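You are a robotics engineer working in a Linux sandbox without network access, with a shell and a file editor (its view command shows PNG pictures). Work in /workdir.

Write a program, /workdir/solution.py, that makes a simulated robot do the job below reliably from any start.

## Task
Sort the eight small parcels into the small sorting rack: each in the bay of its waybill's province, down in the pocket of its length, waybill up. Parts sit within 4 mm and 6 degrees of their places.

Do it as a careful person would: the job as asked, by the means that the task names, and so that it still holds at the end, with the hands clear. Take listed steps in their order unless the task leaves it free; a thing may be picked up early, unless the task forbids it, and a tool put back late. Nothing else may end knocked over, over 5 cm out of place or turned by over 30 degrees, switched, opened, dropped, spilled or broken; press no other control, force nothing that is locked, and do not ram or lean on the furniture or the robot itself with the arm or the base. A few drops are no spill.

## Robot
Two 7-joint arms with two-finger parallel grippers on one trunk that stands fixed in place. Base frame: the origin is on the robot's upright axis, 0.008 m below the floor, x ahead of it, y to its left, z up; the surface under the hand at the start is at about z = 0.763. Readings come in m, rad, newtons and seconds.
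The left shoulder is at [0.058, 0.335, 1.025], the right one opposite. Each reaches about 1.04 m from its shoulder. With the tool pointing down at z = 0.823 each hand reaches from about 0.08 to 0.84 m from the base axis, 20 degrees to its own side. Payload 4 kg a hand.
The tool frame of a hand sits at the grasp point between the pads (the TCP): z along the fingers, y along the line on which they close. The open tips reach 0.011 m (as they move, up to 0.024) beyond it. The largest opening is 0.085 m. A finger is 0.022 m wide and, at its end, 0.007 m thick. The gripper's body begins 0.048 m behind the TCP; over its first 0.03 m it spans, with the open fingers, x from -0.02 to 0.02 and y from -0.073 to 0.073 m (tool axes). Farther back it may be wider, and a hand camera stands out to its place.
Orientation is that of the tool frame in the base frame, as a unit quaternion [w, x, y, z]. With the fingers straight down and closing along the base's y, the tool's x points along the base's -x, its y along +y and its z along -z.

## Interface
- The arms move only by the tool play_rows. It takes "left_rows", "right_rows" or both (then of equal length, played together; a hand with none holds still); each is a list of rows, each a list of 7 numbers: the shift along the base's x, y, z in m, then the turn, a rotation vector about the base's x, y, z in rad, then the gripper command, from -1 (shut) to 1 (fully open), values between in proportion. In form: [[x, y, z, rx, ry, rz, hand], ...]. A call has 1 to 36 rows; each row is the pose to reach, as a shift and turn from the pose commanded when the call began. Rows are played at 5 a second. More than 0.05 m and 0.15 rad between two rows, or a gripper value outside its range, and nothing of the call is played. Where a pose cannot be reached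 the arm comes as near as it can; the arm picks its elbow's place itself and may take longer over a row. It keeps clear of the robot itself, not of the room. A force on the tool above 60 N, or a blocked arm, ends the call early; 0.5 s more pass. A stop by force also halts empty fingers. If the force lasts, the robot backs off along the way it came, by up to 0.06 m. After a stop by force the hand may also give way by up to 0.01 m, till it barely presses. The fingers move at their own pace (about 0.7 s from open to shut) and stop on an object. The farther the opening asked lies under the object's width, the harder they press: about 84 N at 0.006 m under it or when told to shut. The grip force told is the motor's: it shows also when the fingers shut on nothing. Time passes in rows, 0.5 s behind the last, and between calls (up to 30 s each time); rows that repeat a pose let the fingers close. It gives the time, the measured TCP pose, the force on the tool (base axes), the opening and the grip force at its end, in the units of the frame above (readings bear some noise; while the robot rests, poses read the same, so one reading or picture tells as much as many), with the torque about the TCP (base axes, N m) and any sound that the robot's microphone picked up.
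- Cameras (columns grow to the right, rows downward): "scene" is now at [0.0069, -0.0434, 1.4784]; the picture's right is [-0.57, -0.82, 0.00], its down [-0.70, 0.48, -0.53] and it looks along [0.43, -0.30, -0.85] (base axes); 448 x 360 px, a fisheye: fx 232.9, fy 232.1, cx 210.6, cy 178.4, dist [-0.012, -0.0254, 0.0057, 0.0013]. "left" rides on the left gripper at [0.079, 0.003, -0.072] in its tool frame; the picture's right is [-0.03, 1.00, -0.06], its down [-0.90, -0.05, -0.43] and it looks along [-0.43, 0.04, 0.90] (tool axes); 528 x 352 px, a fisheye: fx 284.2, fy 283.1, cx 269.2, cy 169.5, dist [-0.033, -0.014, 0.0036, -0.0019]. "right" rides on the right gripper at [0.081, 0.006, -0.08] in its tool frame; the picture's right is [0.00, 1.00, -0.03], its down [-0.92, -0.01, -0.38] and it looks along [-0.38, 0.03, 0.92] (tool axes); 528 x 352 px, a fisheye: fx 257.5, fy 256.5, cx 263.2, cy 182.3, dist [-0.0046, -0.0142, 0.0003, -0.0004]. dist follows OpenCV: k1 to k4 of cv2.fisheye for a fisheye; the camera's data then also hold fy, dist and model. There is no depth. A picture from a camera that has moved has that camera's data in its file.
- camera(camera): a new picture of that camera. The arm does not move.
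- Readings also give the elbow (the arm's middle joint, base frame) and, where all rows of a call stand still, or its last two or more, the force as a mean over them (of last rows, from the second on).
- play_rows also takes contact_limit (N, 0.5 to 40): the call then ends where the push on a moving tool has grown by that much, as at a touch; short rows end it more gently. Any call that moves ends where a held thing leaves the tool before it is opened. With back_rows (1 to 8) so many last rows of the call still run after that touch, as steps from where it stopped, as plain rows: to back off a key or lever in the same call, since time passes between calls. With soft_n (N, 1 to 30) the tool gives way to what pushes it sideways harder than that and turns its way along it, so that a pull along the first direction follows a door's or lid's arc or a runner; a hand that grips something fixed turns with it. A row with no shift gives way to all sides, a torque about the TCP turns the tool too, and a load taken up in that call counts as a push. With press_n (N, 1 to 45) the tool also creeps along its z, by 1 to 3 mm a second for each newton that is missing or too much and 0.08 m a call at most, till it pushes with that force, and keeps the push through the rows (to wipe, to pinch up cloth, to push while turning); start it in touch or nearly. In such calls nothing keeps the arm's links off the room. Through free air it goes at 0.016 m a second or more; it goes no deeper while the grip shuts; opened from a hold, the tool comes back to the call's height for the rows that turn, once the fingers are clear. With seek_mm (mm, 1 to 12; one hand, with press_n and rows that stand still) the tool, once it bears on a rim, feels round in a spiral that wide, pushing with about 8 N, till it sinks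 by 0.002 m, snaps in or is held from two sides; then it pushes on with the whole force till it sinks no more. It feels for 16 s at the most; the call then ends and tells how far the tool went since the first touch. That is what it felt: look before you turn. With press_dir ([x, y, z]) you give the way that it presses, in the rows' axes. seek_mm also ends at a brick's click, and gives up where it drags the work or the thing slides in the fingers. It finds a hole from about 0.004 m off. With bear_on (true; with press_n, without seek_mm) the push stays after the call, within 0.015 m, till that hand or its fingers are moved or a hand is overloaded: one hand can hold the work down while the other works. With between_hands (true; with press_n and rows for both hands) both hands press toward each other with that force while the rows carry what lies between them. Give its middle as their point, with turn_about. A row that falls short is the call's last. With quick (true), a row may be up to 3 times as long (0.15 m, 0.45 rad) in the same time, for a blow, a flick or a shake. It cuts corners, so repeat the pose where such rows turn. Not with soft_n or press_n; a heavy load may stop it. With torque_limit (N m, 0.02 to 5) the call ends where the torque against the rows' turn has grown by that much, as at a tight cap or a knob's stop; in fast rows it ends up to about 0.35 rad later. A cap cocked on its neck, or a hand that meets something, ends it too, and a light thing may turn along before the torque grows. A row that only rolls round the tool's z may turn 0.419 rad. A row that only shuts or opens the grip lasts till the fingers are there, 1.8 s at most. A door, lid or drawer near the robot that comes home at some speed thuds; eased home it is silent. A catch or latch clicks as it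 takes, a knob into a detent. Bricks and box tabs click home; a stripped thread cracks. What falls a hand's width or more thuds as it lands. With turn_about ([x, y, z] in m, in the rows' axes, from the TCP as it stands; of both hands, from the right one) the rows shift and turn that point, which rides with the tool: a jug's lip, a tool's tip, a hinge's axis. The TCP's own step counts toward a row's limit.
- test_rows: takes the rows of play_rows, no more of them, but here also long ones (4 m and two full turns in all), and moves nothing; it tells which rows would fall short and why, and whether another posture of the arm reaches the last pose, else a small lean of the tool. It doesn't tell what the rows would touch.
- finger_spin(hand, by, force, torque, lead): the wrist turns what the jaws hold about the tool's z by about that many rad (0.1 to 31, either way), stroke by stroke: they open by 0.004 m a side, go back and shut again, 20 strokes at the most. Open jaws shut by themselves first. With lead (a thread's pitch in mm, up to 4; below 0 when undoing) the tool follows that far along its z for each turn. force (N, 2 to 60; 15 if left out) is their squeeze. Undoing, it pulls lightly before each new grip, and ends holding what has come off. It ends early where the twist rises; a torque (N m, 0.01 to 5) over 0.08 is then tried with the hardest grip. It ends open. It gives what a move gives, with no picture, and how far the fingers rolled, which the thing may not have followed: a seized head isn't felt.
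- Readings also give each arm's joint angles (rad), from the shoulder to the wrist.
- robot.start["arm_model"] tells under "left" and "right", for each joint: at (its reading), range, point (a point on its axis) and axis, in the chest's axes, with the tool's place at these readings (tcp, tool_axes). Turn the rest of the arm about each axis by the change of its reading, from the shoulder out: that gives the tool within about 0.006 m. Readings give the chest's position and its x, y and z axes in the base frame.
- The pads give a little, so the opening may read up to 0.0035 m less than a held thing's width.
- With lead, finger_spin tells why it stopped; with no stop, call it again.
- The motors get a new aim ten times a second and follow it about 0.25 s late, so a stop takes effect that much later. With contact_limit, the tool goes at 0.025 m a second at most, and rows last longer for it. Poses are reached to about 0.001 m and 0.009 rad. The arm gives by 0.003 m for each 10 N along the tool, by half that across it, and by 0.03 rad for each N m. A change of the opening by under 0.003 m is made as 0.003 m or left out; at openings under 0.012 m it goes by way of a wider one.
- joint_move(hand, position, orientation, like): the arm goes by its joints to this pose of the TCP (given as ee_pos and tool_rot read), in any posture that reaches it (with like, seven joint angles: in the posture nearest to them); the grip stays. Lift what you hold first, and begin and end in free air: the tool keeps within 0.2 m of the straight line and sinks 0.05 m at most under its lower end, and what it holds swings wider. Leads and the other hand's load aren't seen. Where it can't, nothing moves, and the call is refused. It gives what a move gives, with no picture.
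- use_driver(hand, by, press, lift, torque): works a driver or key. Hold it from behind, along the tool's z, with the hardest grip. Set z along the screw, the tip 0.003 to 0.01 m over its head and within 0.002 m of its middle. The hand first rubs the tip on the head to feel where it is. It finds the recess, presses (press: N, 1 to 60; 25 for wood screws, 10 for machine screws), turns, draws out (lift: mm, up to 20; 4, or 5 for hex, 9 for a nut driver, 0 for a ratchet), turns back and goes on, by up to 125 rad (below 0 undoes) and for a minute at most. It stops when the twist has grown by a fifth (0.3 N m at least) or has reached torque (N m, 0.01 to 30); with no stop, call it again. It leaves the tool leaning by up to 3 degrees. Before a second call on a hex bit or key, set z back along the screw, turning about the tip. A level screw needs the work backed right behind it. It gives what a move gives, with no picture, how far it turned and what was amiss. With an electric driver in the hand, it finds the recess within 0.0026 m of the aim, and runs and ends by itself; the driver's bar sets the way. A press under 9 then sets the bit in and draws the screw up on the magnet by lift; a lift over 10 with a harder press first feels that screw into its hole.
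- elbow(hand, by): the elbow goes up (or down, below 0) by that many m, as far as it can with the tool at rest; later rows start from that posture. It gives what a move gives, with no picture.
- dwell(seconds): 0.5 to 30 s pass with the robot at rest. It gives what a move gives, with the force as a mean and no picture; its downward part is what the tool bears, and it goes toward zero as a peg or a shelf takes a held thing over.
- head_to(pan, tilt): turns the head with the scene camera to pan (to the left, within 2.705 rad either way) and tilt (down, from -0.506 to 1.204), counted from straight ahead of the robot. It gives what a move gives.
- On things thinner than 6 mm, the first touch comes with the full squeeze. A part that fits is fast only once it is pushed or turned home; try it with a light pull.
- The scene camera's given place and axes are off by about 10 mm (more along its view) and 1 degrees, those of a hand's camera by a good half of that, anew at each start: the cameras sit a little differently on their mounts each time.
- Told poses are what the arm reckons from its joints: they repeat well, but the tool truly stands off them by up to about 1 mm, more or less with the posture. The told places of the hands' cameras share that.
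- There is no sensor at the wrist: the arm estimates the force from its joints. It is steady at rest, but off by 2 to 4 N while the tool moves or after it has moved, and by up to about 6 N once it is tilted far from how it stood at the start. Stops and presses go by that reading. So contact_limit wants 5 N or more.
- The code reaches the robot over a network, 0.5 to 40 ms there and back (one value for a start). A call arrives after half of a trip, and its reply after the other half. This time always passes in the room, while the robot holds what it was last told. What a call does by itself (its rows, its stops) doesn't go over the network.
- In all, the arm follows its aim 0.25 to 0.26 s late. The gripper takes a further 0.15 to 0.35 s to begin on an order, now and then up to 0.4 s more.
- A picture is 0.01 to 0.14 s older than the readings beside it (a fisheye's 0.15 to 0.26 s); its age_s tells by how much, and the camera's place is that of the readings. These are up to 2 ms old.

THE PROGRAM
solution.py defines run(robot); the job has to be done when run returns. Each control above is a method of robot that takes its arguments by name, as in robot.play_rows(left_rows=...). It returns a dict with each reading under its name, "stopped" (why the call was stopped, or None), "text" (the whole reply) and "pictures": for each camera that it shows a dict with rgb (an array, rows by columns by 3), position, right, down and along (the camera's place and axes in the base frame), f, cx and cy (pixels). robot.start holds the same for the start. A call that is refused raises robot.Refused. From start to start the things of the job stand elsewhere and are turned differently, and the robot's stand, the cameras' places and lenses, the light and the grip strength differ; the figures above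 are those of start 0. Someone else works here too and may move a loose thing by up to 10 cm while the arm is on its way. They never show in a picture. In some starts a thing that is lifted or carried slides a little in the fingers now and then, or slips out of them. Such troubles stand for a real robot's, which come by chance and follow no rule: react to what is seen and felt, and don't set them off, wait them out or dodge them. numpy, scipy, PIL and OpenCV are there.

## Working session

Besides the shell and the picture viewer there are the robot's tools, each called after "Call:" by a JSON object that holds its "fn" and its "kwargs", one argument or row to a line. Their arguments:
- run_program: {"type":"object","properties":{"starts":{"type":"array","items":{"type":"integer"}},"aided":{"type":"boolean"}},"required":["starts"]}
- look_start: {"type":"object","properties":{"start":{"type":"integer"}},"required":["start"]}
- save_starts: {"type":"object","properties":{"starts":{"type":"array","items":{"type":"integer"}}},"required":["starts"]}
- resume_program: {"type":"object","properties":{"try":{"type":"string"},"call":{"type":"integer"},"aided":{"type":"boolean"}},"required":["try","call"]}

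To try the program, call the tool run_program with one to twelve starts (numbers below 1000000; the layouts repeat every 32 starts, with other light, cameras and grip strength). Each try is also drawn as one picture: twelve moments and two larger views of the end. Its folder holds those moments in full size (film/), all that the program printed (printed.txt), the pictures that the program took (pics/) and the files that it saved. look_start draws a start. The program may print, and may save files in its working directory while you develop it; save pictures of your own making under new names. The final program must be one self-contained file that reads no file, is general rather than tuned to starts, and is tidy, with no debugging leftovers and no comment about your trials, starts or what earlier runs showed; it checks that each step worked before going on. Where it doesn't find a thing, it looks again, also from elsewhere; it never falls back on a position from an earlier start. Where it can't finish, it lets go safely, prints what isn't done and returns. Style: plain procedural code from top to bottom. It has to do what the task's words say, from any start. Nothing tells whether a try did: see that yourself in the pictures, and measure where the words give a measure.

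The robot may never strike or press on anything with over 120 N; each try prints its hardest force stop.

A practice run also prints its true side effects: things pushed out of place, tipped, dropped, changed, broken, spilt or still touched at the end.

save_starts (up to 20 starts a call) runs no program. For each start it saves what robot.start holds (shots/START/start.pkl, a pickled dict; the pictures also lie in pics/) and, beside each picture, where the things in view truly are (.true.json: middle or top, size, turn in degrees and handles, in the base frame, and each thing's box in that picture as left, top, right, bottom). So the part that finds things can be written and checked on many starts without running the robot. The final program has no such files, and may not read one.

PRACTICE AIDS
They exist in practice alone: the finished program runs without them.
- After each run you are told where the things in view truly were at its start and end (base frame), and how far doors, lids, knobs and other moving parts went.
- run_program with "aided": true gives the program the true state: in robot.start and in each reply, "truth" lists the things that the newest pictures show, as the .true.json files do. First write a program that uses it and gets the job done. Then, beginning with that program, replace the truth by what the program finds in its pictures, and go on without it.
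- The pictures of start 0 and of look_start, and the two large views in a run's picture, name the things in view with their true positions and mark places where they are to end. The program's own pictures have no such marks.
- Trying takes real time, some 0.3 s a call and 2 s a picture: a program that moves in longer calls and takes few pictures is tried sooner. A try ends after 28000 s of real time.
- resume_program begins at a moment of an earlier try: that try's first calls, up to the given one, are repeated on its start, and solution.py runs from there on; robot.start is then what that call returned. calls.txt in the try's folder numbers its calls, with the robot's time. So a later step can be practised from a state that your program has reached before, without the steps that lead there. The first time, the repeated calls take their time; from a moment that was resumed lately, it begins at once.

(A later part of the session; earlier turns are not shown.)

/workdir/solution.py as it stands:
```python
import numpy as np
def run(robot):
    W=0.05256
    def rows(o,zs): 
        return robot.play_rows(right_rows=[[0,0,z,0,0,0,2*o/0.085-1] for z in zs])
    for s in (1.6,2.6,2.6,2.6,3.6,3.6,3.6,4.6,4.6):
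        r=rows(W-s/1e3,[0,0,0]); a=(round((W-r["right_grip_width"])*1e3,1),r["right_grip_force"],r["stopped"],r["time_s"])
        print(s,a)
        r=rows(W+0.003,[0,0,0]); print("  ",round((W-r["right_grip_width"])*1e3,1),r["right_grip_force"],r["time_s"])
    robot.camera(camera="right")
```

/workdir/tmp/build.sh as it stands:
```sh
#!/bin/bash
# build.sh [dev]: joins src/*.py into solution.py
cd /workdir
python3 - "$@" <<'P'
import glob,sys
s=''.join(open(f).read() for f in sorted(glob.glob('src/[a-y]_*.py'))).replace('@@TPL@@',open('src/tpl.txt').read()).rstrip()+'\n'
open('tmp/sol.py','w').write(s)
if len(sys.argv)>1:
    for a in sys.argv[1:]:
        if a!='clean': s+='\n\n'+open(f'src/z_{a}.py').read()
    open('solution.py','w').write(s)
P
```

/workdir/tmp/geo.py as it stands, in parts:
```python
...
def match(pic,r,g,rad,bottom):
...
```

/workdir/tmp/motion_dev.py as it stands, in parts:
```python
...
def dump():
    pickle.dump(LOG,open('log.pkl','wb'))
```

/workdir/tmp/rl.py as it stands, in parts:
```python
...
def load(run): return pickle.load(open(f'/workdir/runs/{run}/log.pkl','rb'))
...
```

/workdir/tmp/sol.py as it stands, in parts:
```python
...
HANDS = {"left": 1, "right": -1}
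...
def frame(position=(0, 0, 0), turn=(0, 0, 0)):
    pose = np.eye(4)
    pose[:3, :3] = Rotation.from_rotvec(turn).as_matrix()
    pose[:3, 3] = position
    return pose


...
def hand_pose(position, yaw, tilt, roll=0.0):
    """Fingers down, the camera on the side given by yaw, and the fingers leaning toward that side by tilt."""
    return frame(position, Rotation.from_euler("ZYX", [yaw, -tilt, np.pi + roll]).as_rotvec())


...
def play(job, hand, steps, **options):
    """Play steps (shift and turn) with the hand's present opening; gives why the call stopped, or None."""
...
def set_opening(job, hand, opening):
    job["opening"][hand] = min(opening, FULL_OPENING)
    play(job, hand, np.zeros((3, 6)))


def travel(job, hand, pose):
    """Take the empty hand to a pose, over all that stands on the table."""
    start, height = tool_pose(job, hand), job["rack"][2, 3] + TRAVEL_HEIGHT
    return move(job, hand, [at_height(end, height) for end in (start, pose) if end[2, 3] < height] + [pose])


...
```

```bash
cd /workdir; cat > src/z_grip.py <<'P'
def run(robot):
    job = {"robot": robot, "readings": dict(robot.start), "opening": dict.fromkeys(HANDS, 0.0686), "rack": frame((0.6, 0, 0.70))}
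    W = 0.05256
    h = "right"
    def grip(s):
        job["readings"]["heard"] = None
        set_opening(job, h, W - s / 1e3)
        r = job["readings"]
        return f'{s}/{(W - r["right_grip_width"]) * 1e3:.1f}/{r["right_grip_force"]}' + ("!" if r["stopped"] else "") + str(r["heard"] or "")
    for pos, yaw, back, seq in (((572.6, -310.5, 797.7), -1, 4.55, (1.6, 2, 2.3, 2.6, 2.6, 3, 3.6, 4.2, 5, 6, 7, 8)),
                           ((744.1, -289.1, 796.6), 3.9, 16, (1.6, 2, 2.3, 2.6, 2.6, 3, 3.6, 4.2, 5, 6, 7, 8)),
                           ((590.2, -401.4, 798.3), 21.3, 3, (1.6, 1.6, 1.6, 1.6, 1.9, 1.9, 1.9, 1.9, 2.2, 2.2, 2.2, 2.6, 2.6, 3, 3.6))):
        job["opening"][h] = 0.0686
        p = hand_pose(np.array(pos) / 1e3, np.radians(yaw), 0.35)
        if yaw != -1:
            set_opening(job, h, 0.0686)
            travel(job, h, p)
        out = []
        for s in seq:
            out.append(grip(s))
            if "crack" in out[-1]: break
            grip(-back)
        print(back, *out)
P
tmp/build.sh grip
```

```text
(no output)
```

Call:
{"fn": "resume_program", "kwargs": {
  "try": "012_start2",
  "call": 49
}}

```text
start 2: the program ran to its end; ended at 226 s after 72 calls; force stops 0; side effects: small shandong long broken; small zhejiang short broken; picture: runs/015_start2/film.png
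truly, at the start (base frame, m): long small parcel middle [0.587, 0.345, 0.775], turned 58.0 degrees; short small parcel middle [0.541, 0.266, 0.778], turned -152.0 degrees; short small parcel middle [0.767, -0.376, 0.776], turned 61.0 degrees; long small parcel middle [0.744, -0.289, 0.773], turned -86.0 degrees; short small parcel middle [0.74, 0.318, 0.779], turned -145.0 degrees; long small parcel middle [0.59, -0.402, 0.774], turned -69.0 degrees; long small parcel middle [0.732, 0.215, 0.776], turned -95.0 degrees; short small parcel middle [0.573, -0.311, 0.777], turned -91.0 degrees; small sorting rack middle [0.611, -0.04, 0.788], turned -90.0 degrees; grey post tray middle [0.649, 0.289, 0.757], turned -101.0 degrees; green post tray middle [0.671, -0.341, 0.757], turned -84.0 degrees
truly, at the end (base frame, m): long small parcel middle [0.587, 0.345, 0.775], turned 58.0 degrees; short small parcel middle [0.541, 0.266, 0.778], turned -152.0 degrees; short small parcel middle [0.773, -0.369, 0.781], turned -69.0 degrees; long small parcel middle [0.743, -0.29, 0.773], turned -86.0 degrees; short small parcel middle [0.74, 0.318, 0.779], turned -145.0 degrees; long small parcel middle [0.591, -0.401, 0.774], turned -69.0 degrees; long small parcel middle [0.732, 0.215, 0.776], turned -95.0 degrees; short small parcel middle [0.575, -0.311, 0.777], turned -91.0 degrees; green post tray middle [0.671, -0.341, 0.757], turned -84.0 degrees; small sorting rack middle [0.611, -0.04, 0.788], turned -90.0 degrees; parcel middle [0.973, -0.331, 0.807], turned -140.0 degrees; grey post tray middle [0.649, 0.289, 0.757], turned -101.0 degrees
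4.55 1.6/1.1/2.5 2/1.5/4.2 2.3/1.5/5.5 2.6/1.8/5.4 2.6/1.8/5.9 3/2.2/6.0 3.6/2.2/6.2 4.2/3.3/6.9 5/3.3/7.0 6/4.7/7.0 7/5.8/7.8crack
16 1.6/0.8/2.7 2/1.1/4.6 2.3/1.5/6.4 2.6/1.5/7.1 2.6/1.5/7.8 3/1.5/7.7 3.6/2.2/8.3 4.2/3.3/8.6 5/-4.6/1.1!crack
3 1.6/1.1/2.3 1.6/2.6/6.8 1.6/1.5/1.2 1.6/1.5/0.6 1.9/1.1/0.5 1.9/1.8/2.9 1.9/1.5/1.0 1.9/1.5/1.1 2.2/1.8/3.3 2.2/1.8/2.2 2.2/1.5/1.4 2.6/1.8/3.6 2.6/2.9/7.3 3/2.6/4.0 3.6/2.9/5.9
```

```bash
cd /workdir; cat > src/z_grip.py <<'P'
def run(robot):
    job = {"robot": robot, "readings": dict(robot.start), "opening": dict.fromkeys(HANDS, 0.0686), "rack": frame((0.6, 0, 0.70))}
    W = 0.05256
    h = "right"
    def grip(s):
        job["readings"]["heard"] = None
        set_opening(job, h, W - s / 1e3)
        r = job["readings"]
        return f'{(W - r["right_grip_width"]) * 1e3:.1f}/{r["right_grip_force"]}' + ("!" if r["stopped"] else "") + str(r["heard"] or "")
    print([(s, grip(s)) for s in (-20, -19, -18, -17, -16, -14.6, -13, -11, -8.5, -9.5, -11, -7)])
    for end in (-6, -7, -8):
        grip(-15)
        r = robot.play_rows(right_rows=[[0, 0, 0, 0, 0, 0, 2 * (W - s / 1e3) / 0.085 - 1] for s in np.arange(-15, end + .01, 0.5)])
        print(end, round((W - r["right_grip_width"]) * 1e3, 1), round(r["time_s"] - job["readings"]["time_s"], 1))
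    for pos, yaw, seq in (((572.6, -310.5, 797.7), -1, (-1.05, 2)),
                           ((744.1, -289.1, 796.6), 3.9, (-0.05, 3)),
                           ((590.2, -401.4, 798.3), 21.3, (-1.65, 1.4))):
        job["opening"][h] = 0.0686
        p = hand_pose(np.array(pos) / 1e3, np.radians(yaw), 0.35)
        if yaw != -1:
            set_opening(job, h, 0.0686)
            travel(job, h, p)
        out = []
        for i in range(20):
            grip(-5)
            out.append(">".join(grip(s) for s in seq))
            if "crack" in out[-1]: break
        print(seq, *out)
P
tmp/build.sh grip
```

```text
(no output)
```

Call:
{"fn": "resume_program", "kwargs": {
  "try": "012_start2",
  "call": 49
}}

```text
start 2: the program ran to its end; ended at 385 s after 202 calls; force stops 0; side effects: small jiangsu long is still touched; picture: runs/016_start2/film.png
truly, at the start (base frame, m): long small parcel middle [0.587, 0.345, 0.775], turned 58.0 degrees; short small parcel middle [0.541, 0.266, 0.778], turned -152.0 degrees; short small parcel middle [0.767, -0.376, 0.776], turned 61.0 degrees; long small parcel middle [0.744, -0.289, 0.773], turned -86.0 degrees; short small parcel middle [0.74, 0.318, 0.779], turned -145.0 degrees; long small parcel middle [0.59, -0.402, 0.774], turned -69.0 degrees; long small parcel middle [0.732, 0.215, 0.776], turned -95.0 degrees; short small parcel middle [0.573, -0.311, 0.777], turned -91.0 degrees; small sorting rack middle [0.611, -0.04, 0.788], turned -90.0 degrees; grey post tray middle [0.649, 0.289, 0.757], turned -101.0 degrees; green post tray middle [0.671, -0.341, 0.757], turned -84.0 degrees
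truly, at the end (base frame, m): long small parcel middle [0.587, 0.345, 0.775], turned 58.0 degrees; short small parcel middle [0.541, 0.266, 0.778], turned -152.0 degrees; short small parcel middle [0.776, -0.371, 0.781], turned -77.0 degrees; long small parcel middle [0.746, -0.29, 0.773], turned -86.0 degrees; short small parcel middle [0.74, 0.318, 0.779], turned -145.0 degrees; long small parcel middle [0.591, -0.401, 0.774], turned -69.0 degrees; long small parcel middle [0.732, 0.215, 0.776], turned -95.0 degrees; short small parcel middle [0.573, -0.311, 0.777], turned -91.0 degrees; green post tray middle [0.671, -0.341, 0.757], turned -84.0 degrees; small sorting rack middle [0.611, -0.04, 0.788], turned -90.0 degrees; parcel middle [0.973, -0.331, 0.807], turned -140.0 degrees; grey post tray middle [0.649, 0.289, 0.757], turned -101.0 degrees
[(-20, '-20.5/0.0'), (-19, '-20.5/0.0'), (-18, '-18.0/0.1'), (-17, '-18.0/0.1'), (-16, '-18.0/0.1'), (-14.6, '-14.7/0.1'), (-13, '-14.7/0.0'), (-11, '-11.8/0.1'), (-8.5, '-8.6/0.1'), (-9.5, '-8.6/0.0'), (-11, '-11.8/0.1'), (-7, '-7.9/0.1')]
-6 -6.4 4.3
-7 -6.4 3.9
-8 -9.7 3.5
(-1.05, 2) -1.8/0.0>1.5/6.0 -1.4/0.1>2.9/6.5 -1.8/0.0>2.2/1.0 -1.0/0.0>2.2/0.7 -1.0/0.1>1.8/0.7 -1.0/0.0>1.8/1.3 -1.0/0.1>1.8/0.1 -1.4/0.1>1.8/0.4 -1.4/0.2>1.8/0.3 -1.4/0.1>1.8/0.1 -1.4/0.1>1.8/0.1 -1.4/0.0>1.8/0.0 -1.4/0.1>1.8/0.1 -1.4/0.1>1.8/0.1 -1.4/0.1>1.8/0.1 -1.4/0.1>1.8/0.0 -1.4/0.1>1.8/0.1 -1.4/0.1>1.8/0.1 -1.4/0.0>1.8/0.0 -1.4/0.0>1.8/0.1
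(-0.05, 3) -0.3/0.3>1.8/8.0 -0.3/0.0>1.8/8.1 -0.3/0.1>1.8/7.9 -0.3/0.0>1.8/7.5 -0.3/0.0>1.8/8.1 -0.3/0.0>1.8/7.4 -0.3/0.0>1.8/7.7 -0.3/0.1>1.8/7.8 -0.3/0.0>1.8/8.2 -0.3/0.1>1.8/7.5 -0.3/0.0>1.8/7.3 -0.3/0.0>1.8/7.7 -0.3/0.1>1.8/7.6 -0.3/0.0>1.8/7.4 -0.3/0.1>1.8/7.9 -0.3/0.0>1.8/7.5 -0.3/0.0>1.8/8.0 -0.3/0.1>1.8/7.8 -0.3/0.1>1.8/7.8 -0.3/0.1>1.8/7.9
(-1.65, 1.4) -2.1/0.0>0.8/1.4 -2.1/0.0>1.1/3.8 -1.8/0.1>1.1/2.6 -2.1/0.1>0.8/1.5 -2.1/0.0>1.1/3.6 -1.8/0.1>1.1/2.0 -2.1/0.0>0.8/1.4 -2.1/0.1>1.1/3.7 -1.8/0.1>1.1/2.5 -2.1/0.1>0.8/1.5 -2.1/0.0>1.1/3.8 -1.8/0.1>1.1/2.7 -2.1/0.2>0.8/1.1 -2.1/0.1>1.1/3.6 -1.8/0.0>1.1/2.5 -2.1/0.1>2.2/7.3 -1.4/0.0>1.5/1.3 -1.8/0.1>1.1/0.7 -1.8/0.0>1.1/0.5 -1.8/0.1>1.1/1.1
```

```bash
cd /workdir; cat > src/z_grip.py <<'P'
def run(robot):
    job = {"robot": robot, "readings": dict(robot.start), "opening": dict.fromkeys(HANDS, 0.0686), "rack": frame((0.6, 0, 0.70))}
    W = 0.05256
    h = "right"
    def grip(s):
        job["opening"][h] = W - s / 1e3
        play(job, h, np.zeros((np.random.randint(1, 3), 6)))
        r = job["readings"]
        return (W - r["right_grip_width"]) * 1e3, r["right_grip_force"], bool(r["stopped"])
    np.set_printoptions(suppress=True, precision=1, linewidth=200)
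    for pos, yaw, seq in (((572.6, -310.5, 797.7), -1, (-2.7, 0.35, 3.4)),
                           ((744.1, -289.1, 796.6), 3.9, (-2.3, 0.75, 3.8)),
                           ((590.2, -401.4, 798.3), 21.3, (-3.3, -0.25, 2.8))):
        job["opening"][h] = 0.06
        p = hand_pose(np.array(pos) / 1e3, np.radians(yaw), 0.35)
        if yaw != -1:
            set_opening(job, h, 0.06)
            travel(job, h, p)
        out = []
        for i in range(50):
            grip(-7)
            out.append(np.ravel([grip(s) for s in seq][1:]))
        out = np.array(out)
        print(seq, out[:, 2].sum() + out[:, 5].sum(), "first", out[:, :2].min(0), out[:, :2].max(0), "second", out[:, 3].min(), out[:, 3].max(), out[:, 4])
P
tmp/build.sh grip
```

```text
(no output)
```

Call:
{"fn": "resume_program", "kwargs": {
  "try": "012_start2",
  "call": 49
}}

```text
start 2: the program ran to its end; ended at 830 s after 604 calls; force stops 0; side effects: small shandong long broken; small jiangsu long broken; small zhejiang short broken; picture: runs/017_start2/film.png
truly, at the start (base frame, m): long small parcel middle [0.587, 0.345, 0.775], turned 58.0 degrees; short small parcel middle [0.541, 0.266, 0.778], turned -152.0 degrees; short small parcel middle [0.767, -0.376, 0.776], turned 61.0 degrees; long small parcel middle [0.744, -0.289, 0.773], turned -86.0 degrees; short small parcel middle [0.74, 0.318, 0.779], turned -145.0 degrees; long small parcel middle [0.59, -0.402, 0.774], turned -69.0 degrees; long small parcel middle [0.732, 0.215, 0.776], turned -95.0 degrees; short small parcel middle [0.573, -0.311, 0.777], turned -91.0 degrees; small sorting rack middle [0.611, -0.04, 0.788], turned -90.0 degrees; grey post tray middle [0.649, 0.289, 0.757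], turned -101.0 degrees; green post tray middle [0.671, -0.341, 0.757], turned -84.0 degrees
truly, at the end (base frame, m): long small parcel middle [0.587, 0.345, 0.775], turned 58.0 degrees; short small parcel middle [0.541, 0.266, 0.778], turned -152.0 degrees; short small parcel middle [0.766, -0.378, 0.776], turned 62.0 degrees; long small parcel middle [0.746, -0.29, 0.773], turned -86.0 degrees; short small parcel middle [0.74, 0.318, 0.779], turned -145.0 degrees; long small parcel middle [0.59, -0.402, 0.774], turned -69.0 degrees; long small parcel middle [0.732, 0.215, 0.776], turned -95.0 degrees; short small parcel middle [0.574, -0.311, 0.777], turned -91.0 degrees; green post tray middle [0.671, -0.341, 0.757], turned -84.0 degrees; small sorting rack middle [0.611, -0.04, 0.788], turned -90.0 degrees; parcel middle [0.973, -0.331, 0.807], turned -140.0 degrees; grey post tray middle [0.649, 0.289, 0.757], turned -101.0 degrees
(-2.7, 0.35, 3.4) 0.0 first [-0.3  0. ] [0.8 0.2] second 2.1600000000000024 5.060000000000002 [ 5.9  6.2  7.2 21.4  0.1  0.1  0.1  0.1  0.   0.   0.1  0.   0.1  0.1  0.1  0.   0.   0.   0.   0.1  0.1  0.1  0.1  0.1  0.1  0.   0.1  0.2  0.   0.1  0.   0.1  0.   0.1  0.1  0.1  0.   0.   0.1
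  0.   0.   0.1  0.   0.   0.1  0.1  0.1  0.1  0.1  0. ]
(-2.3, 0.75, 3.8) 0.0 first [-0.  0.] [0.8 0.8] second 2.860000000000001 7.16 [ 8.7 34.3  0.   0.   0.   0.2  0.1  0.   0.1  0.   0.1  0.1  0.   0.   0.   0.1  0.1  0.1  0.1  0.1  0.   0.   0.   0.   0.   0.1  0.1  0.   0.   0.1  0.1  0.1  0.1  0.2  0.1  0.1  0.   0.   0.
  0.1  0.1  0.   0.1  0.   0.1  0.1  0.   0.   0.1  0.1]
(-3.3, -0.25, 2.8) 0.0 first [-1.  0.] [-0.   0.1] second 1.7600000000000047 10.059999999999999 [ 7.   6.4  6.6  7.   6.2 18.2  0.   0.   0.1  0.1  0.   0.   0.   0.1  0.1  0.   0.1  0.   0.1  0.   0.1  0.1  0.1  0.1  0.   0.1  0.   0.1  0.   0.   0.1  0.1  0.1  0.   0.1  0.1  0.1  0.   0.
  0.1  0.3  0.1  0.   0.2  0.1  0.   0.   0.1  0.   0.1]
```

```bash
cd /workdir; cat > src/z_grip.py <<'P'
import pickle,time
def run(robot):
    print(list(robot.camera(camera="right")), list(robot.test_rows(right_rows=[[0]*7])))
    robot.play_rows(right_rows=[[0,0,z,0,0,0,0.6] for z in (0.03,0.06,0.09,0.09)])
    out=[]
    def go(o,dz=0.0,n=1):
        r=robot.play_rows(right_rows=[[0,0,dz,0,0,0,2*o/85-1]]*n)
        return r["time_s"],r["right_grip_width"]*1e3-o,r["right_grip_force"]
    for step,dz in ((3.05,0),(6,0),(17,0),(6,0.003)):
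        res=[]
        for i in range(40):
            a=go(50+step,-dz,3); b=go(50,dz); c=go(50)
            res.append((a[1],b[0]-a[0],b[1],b[2],c[1]))
        out.append((step,dz,res))
    pickle.dump(out,open("g.pkl","wb"))
P
tmp/build.sh grip
```

```text
(no output)
```

Call:
{"fn": "resume_program", "kwargs": {
  "try": "012_start2",
  "call": 49
}}

```text
start 2: the program ran to its end; ended at 623 s after 483 calls; force stops 0; side effects: none; picture: runs/018_start2/film.png
truly, at the start (base frame, m): long small parcel middle [0.587, 0.345, 0.775], turned 58.0 degrees; short small parcel middle [0.541, 0.266, 0.778], turned -152.0 degrees; short small parcel middle [0.767, -0.376, 0.776], turned 61.0 degrees; long small parcel middle [0.744, -0.289, 0.773], turned -86.0 degrees; short small parcel middle [0.74, 0.318, 0.779], turned -145.0 degrees; long small parcel middle [0.59, -0.402, 0.774], turned -69.0 degrees; long small parcel middle [0.732, 0.215, 0.776], turned -95.0 degrees; short small parcel middle [0.573, -0.311, 0.777], turned -91.0 degrees; small sorting rack middle [0.611, -0.04, 0.788], turned -90.0 degrees; grey post tray middle [0.649, 0.289, 0.757], turned -101.0 degrees; green post tray middle [0.671, -0.341, 0.757], turned -84.0 degrees
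truly, at the end (base frame, m): long small parcel middle [0.587, 0.345, 0.775], turned 58.0 degrees; short small parcel middle [0.541, 0.266, 0.778], turned -152.0 degrees; short small parcel middle [0.767, -0.376, 0.776], turned 61.0 degrees; long small parcel middle [0.744, -0.289, 0.773], turned -86.0 degrees; short small parcel middle [0.74, 0.318, 0.779], turned -145.0 degrees; long small parcel middle [0.59, -0.402, 0.774], turned -69.0 degrees; long small parcel middle [0.732, 0.215, 0.776], turned -95.0 degrees; short small parcel middle [0.573, -0.311, 0.777], turned -91.0 degrees; green post tray middle [0.671, -0.341, 0.757], turned -84.0 degrees; small sorting rack middle [0.611, -0.04, 0.788], turned -90.0 degrees; parcel middle [0.973, -0.331, 0.807], turned -140.0 degrees; grey post tray middle [0.649, 0.289, 0.757], turned -101.0 degrees
['stopped', 'text', 'taken', 'pictures'] ['stopped', 'text', 'every row is in reach', 'pictures']
```

```bash
cd /workdir; python3 - <<'P'
import pickle,numpy as np
np.set_printoptions(suppress=True,precision=1,linewidth=250)
for step,dz,res in pickle.load(open('runs/018_start2/g.pkl','rb')):
    r=np.array(res);print(step,dz)
    for j,n in enumerate(('open err','dur','err','force','err later')):
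        v,c=np.unique(r[:,j].round(1),return_counts=True); print('  ',n,' '.join(f'{a}x{b}' for a,b in zip(v,c)))
P
```

```text
3.05 0
   open err 0.2x40
   dur 1.2x37 1.3x3
   err 0.0x34 0.4x6
   force 0.0x21 0.1x19
   err later 0.0x35 0.4x5
6 0
   open err 0.2x40
   dur 0.9x12 1.0x1 1.1x26 1.2x1
   err 0.0x40
   force 0.0x17 0.1x21 0.2x2
   err later 0.0x40
17 0
   open err 0.0x8 0.3x32
   dur 1.1x29 1.2x2 1.3x5 1.4x2 1.5x2
   err 0.0x38 0.4x2
   force 0.0x14 0.1x22 0.2x4
   err later 0.0x38 0.4x2
6 0.003
   open err 0.2x37 0.5x3
   dur 1.2x37 1.3x3
   err 0.0x35 0.4x5
   force 0.0x24 0.1x15 0.2x1
   err later 0.0x37 0.4x3
```

```bash
cd /workdir; python3 - <<'P'
import numpy as np,re
np.set_printoptions(suppress=True,precision=1,linewidth=250)
def D(r):
    t=[float(l.split()[1]) for l in open(f'runs/{r}/calls.txt') if re.match(r'\d+ [\d.]+ s',l)]
    return np.diff(t)
for r in ('015_start2','016_start2','017_start2'):
    L=[l.split() for l in open(f'runs/{r}/calls.txt')]
    print(L[47:51])
    t=np.array([float(l[1]) for l in L[47:] if l[2]=='s']);d=np.diff(t);print(r,len(d))
    if r[:3]=='015': print(d)
    if r[:3]=='016': print(d[:19]); print(d[19:79].reshape(-1,3).T); print(d[79:81]); print(d[81:141].reshape(-1,3).T);print(d[143:].reshape(-1,3).T)
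    if r[:3]=='017':
        for a in (1,203,405): print(d[a:a+200].reshape(-1,4).T[:,:25])
P
```

```text
[['48', '114.6', 's', 'play_rows'], ['49', '114.6', 's', 'camera'], ['50', '116.3', 's', 'play_rows'], ['51', '117.8', 's', 'play_rows']]
015_start2 73
[0.  1.7 1.5 1.5 1.5 1.5 1.4 1.3 1.5 1.5 1.5 1.3 1.5 1.5 1.3 1.5 1.5 1.5 1.3 1.3 1.5 1.5 1.7 3.3 1.5 1.7 1.7 1.5 1.5 1.5 1.7 1.7 1.5 1.7 1.7 1.5 1.5 1.5 1.5 1.5 2.  1.5 3.5 1.5 1.3 1.4 1.5 1.5 1.3 1.5 1.5 1.3 1.5 1.5 1.3 1.5 1.3 1.3 1.5 1.5 1.5 1.5
 1.3 1.5 1.5 1.5 1.5 1.5 1.5 1.5 1.5 1.5 1.5]
[['48', '114.6', 's', 'play_rows'], ['49', '114.6', 's', 'camera'], ['50', '115.7', 's', 'play_rows'], ['51', '116.8', 's', 'play_rows']]
016_start2 203
[0.  1.1 1.1 1.1 1.1 1.2 1.  1.2 1.1 1.1 1.1 1.1 1.3 1.5 4.3 1.5 3.9 1.3 3.5]
[[1.3 1.3 1.5 1.5 1.5 1.5 1.5 1.4 1.5 1.3 1.3 1.3 1.3 1.5 1.5 1.5 1.5 1.5 1.6 1.5]
 [1.1 1.3 1.1 1.1 1.1 1.1 1.2 1.  1.5 1.5 1.5 1.5 1.5 1.5 1.5 1.3 1.5 1.3 1.3 1.3]
 [1.1 1.1 1.1 1.1 1.1 1.1 1.  1.2 1.1 1.1 1.1 1.1 1.1 1.1 1.1 1.1 1.1 1.1 1.1 1.1]]
[1.5 3.3]
[[1.7 1.5 1.3 1.5 1.5 1.5 1.5 1.5 1.3 1.5 1.3 1.5 1.5 1.5 1.7 1.5 1.5 1.5 1.5 1.5]
 [1.5 1.3 1.3 1.5 1.3 1.5 1.5 1.3 1.6 1.5 1.5 1.3 1.3 1.5 1.3 1.5 1.5 1.3 1.5 1.3]
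 [1.1 1.1 1.1 1.1 1.1 1.1 1.1 1.1 1.1 1.1 1.1 1.1 1.1 1.1 1.1 1.1 1.1 1.1 1.1 1.2]]
[[1.5 1.3 1.5 1.3 1.3 1.3 1.5 1.5 1.5 1.5 1.6 1.3 1.5 1.3 1.5 1.5 1.5 1.5 1.5 1.5]
 [1.1 1.1 1.1 1.1 1.1 1.1 1.1 1.1 1.1 1.1 1.  1.1 1.1 1.1 1.1 1.1 1.1 1.1 1.1 1.1]
 [1.1 1.1 1.1 1.1 1.1 1.1 1.6 1.1 1.1 1.1 1.2 1.1 1.1 1.6 1.1 1.1 1.1 1.1 1.1 1.1]]
[['48', '114.6', 's', 'play_rows'], ['49', '114.6', 's', 'camera'], ['50', '115.9', 's', 'play_rows'], ['51', '117.2', 's', 'play_rows']]
017_start2 605
[[1.3 1.3 1.1 1.1 1.1 1.1 1.1 1.3 1.1 1.1 1.1 1.3 1.1 1.1 0.9 1.3 1.3 1.1 1.1 1.3 1.3 1.1 1.3 1.1 1.3]
 [1.3 1.  1.1 0.9 0.9 1.3 1.1 1.1 1.3 1.3 1.3 0.9 1.3 1.3 1.1 1.3 1.1 1.1 1.1 1.3 1.1 1.3 0.9 1.1 1.3]
 [1.2 1.2 0.9 0.9 1.4 1.4 1.2 1.2 1.2 1.4 1.2 1.4 0.9 0.9 1.4 1.2 1.2 1.2 1.3 1.4 1.4 0.9 1.4 1.4 1.2]
 [1.1 1.2 1.2 0.9 1.2 0.9 1.4 1.2 1.2 1.3 1.2 0.9 1.2 0.9 1.2 1.4 0.9 0.9 1.4 0.9 1.4 0.9 0.9 0.9 0.9]]
[[0.7 1.3 1.3 1.1 1.1 1.3 1.1 1.3 1.1 1.1 1.1 1.1 1.1 1.1 1.3 1.3 1.1 1.1 1.3 1.1 1.3 1.3 1.3 1.1 1.1]
 [1.2 1.1 0.9 1.3 1.3 1.3 1.1 0.9 1.1 1.3 1.1 0.9 1.1 1.1 1.1 1.1 1.1 0.9 1.1 1.3 1.3 1.3 1.  0.9 1.1]
 [1.3 1.2 1.4 1.2 1.2 1.2 1.4 1.2 1.2 0.9 1.4 1.4 1.2 1.3 1.2 1.2 1.2 1.2 1.2 1.2 1.2 1.4 1.2 0.9 1.4]
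 [1.2 1.4 1.2 1.2 1.2 1.2 1.3 0.9 0.9 0.9 0.9 1.2 1.2 1.5 0.9 1.4 1.2 1.4 1.4 1.4 0.9 1.3 1.3 1.2 0.9]]
[[0.7 0.9 1.1 1.3 1.3 1.3 1.5 1.3 1.4 1.1 1.3 1.1 0.9 1.3 1.3 1.3 1.2 1.1 1.3 1.1 1.3 1.3 1.3 1.1 1.1]
 [1.2 1.2 1.4 1.2 1.2 0.9 1.2 1.4 1.2 1.4 1.2 1.2 1.2 1.2 1.2 1.2 1.4 1.4 1.2 0.9 1.2 1.4 1.2 1.4 1.4]
 [1.2 1.4 1.4 1.2 1.2 1.2 1.2 1.3 1.4 0.9 0.9 1.4 0.9 1.2 1.2 0.9 1.1 0.9 1.2 1.2 1.2 1.2 1.2 1.4 1.2]
 [1.4 1.2 1.2 1.4 1.2 1.1 1.2 1.1 0.9 1.2 0.9 0.9 1.2 1.2 1.2 0.9 1.3 1.2 0.9 1.2 1.4 1.2 1.4 1.2 1.5]]
```

```bash
cd /workdir; cat > src/z_grip.py <<'P'
import pickle
def run(robot):
    job = {"robot": robot, "readings": dict(robot.start), "opening": dict.fromkeys(HANDS, 0.0686), "rack": frame((0.6, 0, 0.70))}
    h = "right"
    def call(ops, **kw):
        t = job["readings"]["time_s"]
        r = robot.play_rows(right_rows=[[0] * 6 + [2 * o / 85 - 1] for o in ops], **kw)
        job["readings"].update(r)
        return (ops[-1], r["right_grip_width"] * 1e3, r["right_grip_force"], r["time_s"] - t, bool(r["stopped"]))
    S = {"A": lambda W: [call([W + 0.05] * 3), call([W - 3] * 3)],
         "B": lambda W: [call([W + 0.05] * 4 + [W - 3] * 6)],
         "C": lambda W: [call([W - 2.2] * 8)],
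         "D": lambda W: [call([W - 0.8] * 3), call([W - 3.85] * 3)],
         "E": lambda W: [call([W - 2.2] * 3, contact_limit=10)],
         "F": lambda W: [call([W - 1.0] * 3)]}
    log = []
    for pos, yaw in (((572.6, -310.5, 797.7), -1), ((744.1, -289.1, 796.6), 3.9), ((590.2, -401.4, 798.3), 21.3)):
        W = 52.56
        p = hand_pose(np.array(pos) / 1e3, np.radians(yaw), 0.35)
        if yaw != -1:
            set_opening(job, h, 0.06)
            travel(job, h, p)
        for i in range(120):
            name = "ABCDEF"[len(log) % 6]
            call([W + 7] * 2)
            r = S[name](W)
            o = r[-1]
            while o[2] < 1.5 and o[0] > 20:
                o = call([min(o[0], o[1]) - 3.1] * 3)
                r.append(o)
            new = o[1] + min(o[2], 7) / 5 + 0.2
            log.append((name, yaw, W, new, r))
            if new < W - 0.5: W = new
            if W < 25: break
    pickle.dump(log, open("g.pkl", "wb"))
P
tmp/build.sh grip; cat > tmp/g.py <<'P'
import pickle,sys,collections
log=pickle.load(open(f'/workdir/runs/{sys.argv[1]}/g.pkl','rb'))
n=collections.Counter(l[0] for l in log);print(n)
for i,(name,yaw,W,new,r) in enumerate(log):
    if new<W-0.5 or any(x[4] or x[2]>11 or x[1]<x[0]-0.5 for x in r): print(i,name,yaw,f'{W:.1f} {new-W:.1f}',' '.join(f'{W-x[0]:.1f}/{W-x[1]:.1f}/{x[2]}/{x[3]:.1f}s'+'!'*x[4] for x in r))
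P
```

```text
(no output)
```

Call:
{"fn": "resume_program", "kwargs": {
  "try": "012_start2",
  "call": 49
}}

```text
start 2: the program ran to its end; ended at 1474 s after 883 calls; force stops 0; side effects: small shandong long broken; small jiangsu long broken; small zhejiang short broken; small jiangsu long is still touched; picture: runs/019_start2/film.png
truly, at the start (base frame, m): long small parcel middle [0.587, 0.345, 0.775], turned 58.0 degrees; short small parcel middle [0.541, 0.266, 0.778], turned -152.0 degrees; short small parcel middle [0.767, -0.376, 0.776], turned 61.0 degrees; long small parcel middle [0.744, -0.289, 0.773], turned -86.0 degrees; short small parcel middle [0.74, 0.318, 0.779], turned -145.0 degrees; long small parcel middle [0.59, -0.402, 0.774], turned -69.0 degrees; long small parcel middle [0.732, 0.215, 0.776], turned -95.0 degrees; short small parcel middle [0.573, -0.311, 0.777], turned -91.0 degrees; small sorting rack middle [0.611, -0.04, 0.788], turned -90.0 degrees; grey post tray middle [0.649, 0.289, 0.757], turned -101.0 degrees; green post tray middle [0.671, -0.341, 0.757], turned -84.0 degrees
truly, at the end (base frame, m): long small parcel middle [0.587, 0.345, 0.775], turned 58.0 degrees; short small parcel middle [0.541, 0.266, 0.778], turned -152.0 degrees; short small parcel middle [0.766, -0.378, 0.776], turned 62.0 degrees; long small parcel middle [0.752, -0.29, 0.773], turned -85.0 degrees; short small parcel middle [0.74, 0.318, 0.779], turned -145.0 degrees; long small parcel middle [0.596, -0.399, 0.774], turned -69.0 degrees; long small parcel middle [0.732, 0.215, 0.776], turned -95.0 degrees; short small parcel middle [0.579, -0.311, 0.777], turned -92.0 degrees; green post tray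 middle [0.671, -0.341, 0.757], turned -84.0 degrees; small sorting rack middle [0.611, -0.04, 0.788], turned -90.0 degrees; parcel middle [0.973, -0.331, 0.807], turned -140.0 degrees; grey post tray middle [0.649, 0.289, 0.757], turned -101.0 degrees
```

```bash
cd /workdir; python3 tmp/g.py 019_start2 | head -70
```

```text
Counter({'A': 60, 'B': 60, 'C': 60, 'D': 60, 'E': 60, 'F': 60})
0 A -1 52.6 -0.8 -0.0/-0.7/0.0/1.5s 3.0/2.2/6.0/1.1s
3 D -1 51.8 -2.0 0.8/0.3/0.3/1.5s 3.9/3.6/6.8/1.3s
5 F -1 49.8 -1.4 1.0/0.1/1.3/1.5s 4.1/3.0/8.0/1.5s
9 D -1 48.4 -1.4 0.8/0.5/0.8/1.3s 3.9/3.0/8.3/1.5s
11 F -1 47.0 -1.5 1.0/0.2/0.8/1.5s 4.1/3.1/8.8/1.5s
14 C -1 45.5 -0.5 2.2/1.6/4.3/2.7s
15 D -1 45.0 -0.6 0.8/0.7/2.4/1.4s 3.9/2.2/9.2/1.6s
17 F -1 44.4 -1.0 1.0/0.5/0.4/1.5s 4.1/2.6/10.3/1.5s
20 C -1 43.4 -8.3 2.2/2.4/0.3/1.9s! 5.5/4.9/0.1/1.1s 8.6/8.8/0.7/1.1s 11.9/9.9/13.0/1.5s
21 D -1 35.1 0.0 0.8/0.5/1.9/1.5s 3.9/1.6/13.8/1.5s
22 E -1 35.1 -5.8 2.2/6.7/0.0/2.4s! 9.8/7.4/16.4/1.5s
23 F -1 29.3 0.0 1.0/0.9/1.1/1.5s 4.1/1.6/16.1/1.7s
26 C -1 29.3 1.1 2.2/-0.6/1.5/1.8s!
27 D -1 29.3 -2.7 0.8/0.1/0.0/1.5s 3.9/3.7/4.0/1.1s
33 D -1 26.6 0.2 0.8/0.3/0.0/1.5s 3.9/1.4/19.4/1.5s
35 F -1 26.6 0.2 1.0/0.7/0.1/1.5s 4.1/1.4/21.0/1.5s
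39 D -1 26.6 0.2 0.8/0.3/0.3/1.5s 3.9/1.4/19.2/1.5s
41 F -1 26.6 0.2 1.0/0.7/1.1/1.3s 4.1/1.4/20.4/1.3s
45 D -1 26.6 0.2 0.8/0.3/0.0/1.5s 3.9/1.4/19.4/1.1s
46 E -1 26.6 0.6 2.2/1.0/7.0/2.1s!
51 D -1 26.6 0.2 0.8/0.3/0.7/1.5s 3.9/1.4/19.1/1.5s
54 A -1 26.6 0.2 -0.1/0.3/0.1/1.5s 3.0/1.4/11.4/1.1s
57 D -1 26.6 0.2 0.8/0.3/0.0/1.5s 3.9/1.4/19.3/1.3s
58 E -1 26.6 0.2 2.2/-8.0/0.1/2.4s! 5.3/1.4/27.5/1.3s
61 B -1 26.6 0.2 3.0/1.4/14.4/3.4s
62 C -1 26.6 -0.2 2.2/1.8/74.7/2.6s!
63 D -1 26.6 0.2 0.8/0.7/0.5/1.5s 3.9/1.4/20.1/1.5s
69 D -1 26.6 0.2 0.8/0.3/0.1/1.3s 3.9/1.4/18.7/1.3s
75 D -1 26.6 0.2 0.8/0.3/0.1/1.5s 3.9/1.4/20.2/1.1s
81 D -1 26.6 0.2 0.8/0.3/0.3/1.3s 3.9/1.4/19.1/1.5s
83 F -1 26.6 0.2 1.0/0.3/0.6/1.5s 4.1/1.4/19.4/1.5s
87 D -1 26.6 0.2 0.8/0.3/0.1/1.5s 3.9/1.4/19.9/1.5s
88 E -1 26.6 -0.2 2.2/1.8/62.6/2.3s
93 D -1 26.6 0.2 0.8/0.3/0.2/1.3s 3.9/1.4/19.6/1.5s
99 D -1 26.6 0.2 0.8/0.3/0.1/1.5s 3.9/1.4/19.0/1.1s
100 E -1 26.6 0.2 2.2/1.4/33.1/2.2s
101 F -1 26.6 0.2 1.0/0.7/0.7/1.3s 4.1/1.4/20.6/1.5s
105 D -1 26.6 0.2 0.8/0.3/0.2/1.3s 3.9/1.4/18.9/1.7s
106 E -1 26.6 0.2 2.2/1.4/34.9/2.2s
111 D -1 26.6 0.2 0.8/0.3/0.0/1.5s 3.9/1.4/18.9/1.5s
117 D -1 26.6 0.2 0.8/0.3/0.0/1.5s 3.9/1.4/19.0/1.5s
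118 E -1 26.6 -0.2 2.2/1.8/72.2/2.1s
122 C 3.9 52.6 -1.3 2.2/2.9/8.9/2.5s
123 D 3.9 51.3 -0.7 0.8/0.5/1.1/1.5s 3.9/2.3/8.5/1.5s
124 E 3.9 50.6 -1.5 2.2/3.1/9.6/1.5s
128 C 3.9 49.1 -8.6 2.2/2.7/0.0/1.9s! 5.8/5.5/0.0/1.1s 8.9/8.4/0.4/1.1s 12.0/10.2/15.2/1.5s
129 D 3.9 40.5 0.0 0.8/0.5/2.1/1.3s 3.9/1.6/14.3/1.5s
135 D 3.9 40.5 -0.4 0.8/0.5/0.4/1.5s 3.9/2.0/15.1/1.5s
137 F 3.9 40.5 -0.4 1.0/0.9/0.1/1.5s 4.1/2.0/13.6/1.1s
142 E 3.9 40.5 -0.5 2.2/1.6/4.3/1.5s
147 D 3.9 40.0 -0.2 0.8/0.4/1.2/1.5s 3.9/1.8/15.4/1.5s
149 F 3.9 40.0 -0.2 1.0/0.8/0.1/1.5s 4.1/1.8/11.3/1.1s
152 C 3.9 40.0 -9.2 2.2/2.9/0.0/1.8s! 6.0/5.4/0.0/1.1s 9.1/10.8/53.9/1.1s
153 D 3.9 30.8 -4.0 0.8/1.3/0.0/1.5s 3.9/4.2/0.1/1.1s 7.3/5.6/11.7/1.2s
155 F 3.9 26.8 0.0 1.0/0.5/0.0/1.5s 4.1/1.6/20.0/1.1s
157 B 3.9 26.8 0.0 3.0/1.6/14.6/3.4s
158 C 3.9 26.8 0.5 2.2/0.9/6.2/1.9s!
159 D 3.9 26.8 0.0 0.8/0.9/1.4/1.5s 3.9/1.6/16.6/1.5s
160 E 3.9 26.8 0.4 2.2/1.2/8.8/2.1s!
161 F 3.9 26.8 0.0 1.0/0.5/0.0/1.5s 4.1/1.6/19.6/1.1s
165 D 3.9 26.8 0.0 0.8/0.5/0.0/1.5s 3.9/1.6/20.8/1.1s
171 D 3.9 26.8 0.0 0.8/0.5/0.2/1.3s 3.9/1.6/20.7/1.1s
172 E 3.9 26.8 0.0 2.2/-7.8/0.1/2.5s! 5.3/1.6/27.2/1.3s
177 D 3.9 26.8 0.0 0.8/0.5/0.0/1.5s 3.9/1.6/14.7/1.1s
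178 E 3.9 26.8 1.8 2.2/-1.3/1.5/2.0s!
181 B 3.9 26.8 0.0 3.0/1.6/14.7/3.4s
182 C 3.9 26.8 0.0 2.2/-4.5/1.3/2.3s! 5.3/1.6/27.4/1.2s
183 D 3.9 26.8 0.0 0.8/0.9/1.6/1.5s 3.9/1.6/15.6/1.5s
184 E 3.9 26.8 2.9 2.2/-2.4/1.7/1.9s!
```

```bash
cd /workdir; cat > tmp/g.py <<'P'
import pickle,sys,collections,numpy as np
np.set_printoptions(suppress=True,precision=1,linewidth=250)
log=pickle.load(open(f'/workdir/runs/{sys.argv[1]}/g.pkl','rb'))
T=collections.defaultdict(list)
for i,(name,yaw,W,new,r) in enumerate(log):
    for j,x in enumerate(r):
        ev=x[4] or x[2]>7+9*max(x[1]-x[0],0) or x[1]<x[0]-0.55 or x[1]>max(x[0],W)+1.0
        T[(W<28,name,j)].append((ev,f'{W-x[0]:.1f}/{W-x[1]:.1f}/{x[2]}/{x[3]:.1f}s'+'!'*x[4],x[2],x[3]))
        if ev: break
for k in sorted(T):
    v=T[k];ok=[a for a in v if not a[0]]
    print('hard' if k[0] else 'soft',*k[1:],f'{len(v)-len(ok)}/{len(v)}',np.percentile([a[2] for a in ok] or [0],[0,25,50,75,100]),dict(collections.Counter(round(a[3],1) for a in ok)),*[a[1] for a in v if a[0]][:int(sys.argv[2])])
P
python3 tmp/g.py 019_start2 3
```

```text
soft A 0 0/22 [0.  0.  0.1 0.1 0.8] {1.5: 13, 1.3: 7, 1.4: 1, 1.7: 1}
soft A 1 0/22 [ 6.   7.8  9.5 10.1 10.9] {1.1: 20, 1.5: 1, 1.2: 1}
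soft B 0 0/22 [ 6.1  7.8  8.1  8.4 10.2] {3.0: 2, 2.9: 15, 2.7: 4, 3.1: 1}
soft C 0 8/22 [3.6 5.1 7.6 7.9 8.1] {2.6: 2, 2.5: 8, 2.7: 2, 2.3: 2} 2.2/2.4/0.3/1.9s! 2.2/-0.6/1.5/1.8s! 2.2/2.9/8.9/2.5s
soft D 0 0/22 [0.  0.1 0.6 1.1 2.4] {1.5: 16, 1.3: 4, 1.4: 1, 1.2: 1}
soft D 1 0/22 [ 0.1  8.4 13.7 17.7 19.2] {1.3: 3, 1.5: 12, 1.6: 1, 1.1: 4, 1.7: 2}
soft D 2 0/1 [11.7 11.7 11.7 11.7 11.7] {1.2: 1}
soft E 0 4/19 [3.4 4.6 5.2 5.4 6.7] {1.5: 11, 1.3: 3, 2.2: 1} 2.2/6.7/0.0/2.4s! 2.2/3.1/9.6/1.5s 2.2/1.6/0.1/2.2s!
soft F 0 0/19 [0.1 1.1 1.7 2.6 3.1] {1.5: 13, 1.3: 5, 1.7: 1}
soft F 1 0/8 [ 8.   8.9 10.8 14.2 18.7] {1.5: 5, 1.7: 1, 1.1: 2}
hard A 0 0/38 [0.  0.  0.  0.1 0.9] {1.5: 22, 1.3: 13, 1.7: 2, 1.6: 1}
hard A 1 0/38 [ 9.4 10.  10.4 11.1 16. ] {1.1: 36, 1.0: 1, 1.5: 1}
hard B 0 0/38 [ 7.9  8.4  8.9 13.8 15.6] {2.9: 19, 3.1: 5, 3.6: 1, 3.4: 5, 2.7: 3, 2.8: 1, 2.6: 1, 3.3: 3}
hard C 0 4/38 [7.2 7.7 8.  8.7 9.5] {2.5: 27, 2.3: 6, 2.6: 1} 2.2/1.8/74.7/2.6s! 2.2/0.9/6.2/1.9s! 2.2/-4.5/1.3/2.3s!
hard D 0 0/38 [0.  0.  0.1 1.6 3.7] {1.5: 27, 1.3: 8, 1.7: 1, 1.6: 1, 1.9: 1}
hard D 1 0/38 [14.7 18.4 19.2 21.1 24.4] {1.5: 17, 1.1: 15, 1.3: 5, 1.7: 1}
hard E 0 18/41 [ 2.6  5.5  8.5 10.4 11.1] {1.3: 2, 2.8: 1, 2.0: 2, 2.4: 2, 1.6: 2, 1.5: 12, 2.3: 1, 1.7: 1} 2.2/1.0/7.0/2.1s! 2.2/-8.0/0.1/2.4s! 2.2/1.8/62.6/2.3s
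hard F 0 0/41 [0.  1.6 2.4 3.1 4.1] {1.5: 29, 1.3: 11, 2.0: 1}
hard F 1 0/9 [19.4 20.  20.3 20.6 21.5] {1.5: 4, 1.3: 1, 1.1: 4}
```

```bash
cd /workdir; cat > src/z_grip.py <<'P'
import pickle
def run(robot):
    last = dict(robot.start)
    def call(ops, **kw):
        t = last["time_s"]
        r = robot.play_rows(right_rows=[[0] * 6 + [2 * o / 85 - 1] for o in ops], **kw)
        last.update(r)
        return (ops[-1], r["right_grip_width"] * 1e3, r["right_grip_force"], r["time_s"] - t, bool(r["stopped"]), r["right_ee_pos"])
    print([call([0] * 5)[1:3] for i in range(3)])
    call([35] * 3)
    print(call([26.6] * 3)[1:3], call([23.5] * 3)[1:3])
    W = 26.6
    log = []
    for i in range(330):
        s = np.random.uniform(0.6, 4.4)
        mode = i % 3
        call([W + 7] * 2)
        n = 1 if mode == 2 else 3
        r = [call([W - s + 3.05] * n)] if mode else []
        r += [call([W - s] * n), call([W - s])]
        log.append((mode, s, W, r))
    pickle.dump(log, open("g.pkl", "wb"))
P
tmp/build.sh grip; cat > tmp/g2.py <<'P'
import pickle,sys,collections,numpy as np
log=pickle.load(open(f'/workdir/runs/{sys.argv[1]}/g.pkl','rb'))
for m in sorted({l[0] for l in log}):
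    print('mode',m)
    for a in np.arange(0.6,4.4,0.38):
        out=[]
        for mode,s,W,r in sorted(log,key=lambda l:l[1]):
            if mode==m and a<=s<a+.38:
                x,y=r[-2:]
                ev=x[4] or y[4] or abs(x[2]-y[2])>2 or abs(x[1]-y[1])>0.5
                out.append(f'[{W-x[1]:.1f}/{x[2]:.0f}{"!"*x[4]}@{x[3]:.1f}>{W-y[1]:.1f}/{y[2]:.0f}{"!"*y[4]}]' if ev else f'{y[2]:.0f}')
        print(f' {a:.1f}',*out)
P
```

```text
(no output)
```

Call:
{"fn": "resume_program", "kwargs": {
  "try": "012_start2",
  "call": 49
}}

```text
start 2: the program ran to its end; ended at 1492 s after 1216 calls; force stops 0; side effects: small zhejiang short broken; small zhejiang short is still touched; picture: runs/020_start2/film.png
truly, at the start (base frame, m): long small parcel middle [0.587, 0.345, 0.775], turned 58.0 degrees; short small parcel middle [0.541, 0.266, 0.778], turned -152.0 degrees; short small parcel middle [0.767, -0.376, 0.776], turned 61.0 degrees; long small parcel middle [0.744, -0.289, 0.773], turned -86.0 degrees; short small parcel middle [0.74, 0.318, 0.779], turned -145.0 degrees; long small parcel middle [0.59, -0.402, 0.774], turned -69.0 degrees; long small parcel middle [0.732, 0.215, 0.776], turned -95.0 degrees; short small parcel middle [0.573, -0.311, 0.777], turned -91.0 degrees; small sorting rack middle [0.611, -0.04, 0.788], turned -90.0 degrees; grey post tray middle [0.649, 0.289, 0.757], turned -101.0 degrees; green post tray middle [0.671, -0.341, 0.757], turned -84.0 degrees
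truly, at the end (base frame, m): long small parcel middle [0.587, 0.345, 0.775], turned 58.0 degrees; short small parcel middle [0.541, 0.266, 0.778], turned -152.0 degrees; short small parcel middle [0.767, -0.377, 0.776], turned 61.0 degrees; long small parcel middle [0.745, -0.29, 0.773], turned -86.0 degrees; short small parcel middle [0.74, 0.318, 0.779], turned -145.0 degrees; long small parcel middle [0.591, -0.403, 0.774], turned -69.0 degrees; long small parcel middle [0.732, 0.215, 0.776], turned -95.0 degrees; short small parcel middle [0.581, -0.311, 0.777], turned -92.0 degrees; green post tray middle [0.671, -0.342, 0.757], turned -84.0 degrees; small sorting rack middle [0.611, -0.04, 0.788], turned -90.0 degrees; parcel middle [0.973, -0.331, 0.807], turned -140.0 degrees; grey post tray middle [0.649, 0.289, 0.757], turned -101.0 degrees
[(31.3, 64.0), (24.8, 78.1), (24.8, 77.5)]
(26.599999999999998, 0.0) (25.2, 13.8)
```

```bash
cd /workdir; python3 tmp/g2.py 020_start2
```

```text
mode 0
 0.6 1 1 1 1 2 2 0 0 1 0 0 2 3 3
 1.0 3 1 3 2 3 2 1 3 4 2 2 2 2 5
 1.4 4 4 2 5 3 4 6 4 2 5 4 4 5 5
 1.7 6 6 5 7 5 [-5.8/2!@2.3>1.0/7] [0.7/10!@2.1>1.0/7] [0.7/4!@2.2>1.0/10!] 6
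 2.1 6 6 7 9 6 8 [1.4/14@1.9>1.0/4!] 9 10
 2.5 9 10 9 10 11 10 10 10 10 10
 2.9 11 13 11 9 14 13 10 14 11 10
 3.3 14 14 11 15 14 12 17 14 14
 3.6 15 13 17 16 12 14 15 17 16 14 15 15 14 15
 4.0 14 19 15 19 20 21 21
mode 1
 0.6 1 1 1 1 2 1 1 1
 1.0 2 1 2 1 4
 1.4 2 3 3 2 5 5 4 2 5 4 6 4
 1.7 4 5 [1.0/11!@2.1>1.0/8] [-8.0/0!@1.8>1.0/7] 7 8 6 [1.4/29@1.1>-1.5/1!]
 2.1 7 9 9 [1.8/72@1.9>-6.2/1!] 6 6 6 7 8 [1.4/6@2.0>1.4/0] 9 10 9
 2.5 9 9 8 8 8 10 11 10 8 12 10 10
 2.9 9 11 9 15 11 11 9 13 14 13 13 10 13 14
 3.3 15 14 13 10 14 13 14 20
 3.6 15 20 20 14 20 19 16 15 16 19 16 22 21 20 22
 4.0 21 20 22 23 17 21 22 20 21 20 22 21 22 23 24
mode 2
 0.6 0 1 1 2 1 1 1
 1.0 4 3 0 4 2
 1.4 4 4 3 4 5 4 6 3 5 3 4
 1.7 [1.8/70@1.2>0.0/2!] 7 [1.8/72@1.1>-3.6/2!] 5 8 6
 2.1 5 9 8 10 [1.4/8@1.2>1.0/9!] [1.4/27@1.2>1.4/10] 10 [1.4/7@1.2>1.4/9] [1.4/28@1.2>1.4/9] 8 7
 2.5 9 [1.4/27@1.2>1.4/10] 10 10 11 8 11 11 8 8 10 8 12 9 9 12 [1.4/26@1.2>1.4/9]
 2.9 8 10 9 12 9 10 14 11 10 15 13 14 10 [1.4/9@1.2>1.4/13] 11 11
 3.3 15 15 13 14 10 17 15 14 13 15 19
 3.6 16 15 15 15 16 16 20 21 21 19 20 19 20
 4.0 20 21 17 20 22 23 23 22 21 21 22 23 24
```

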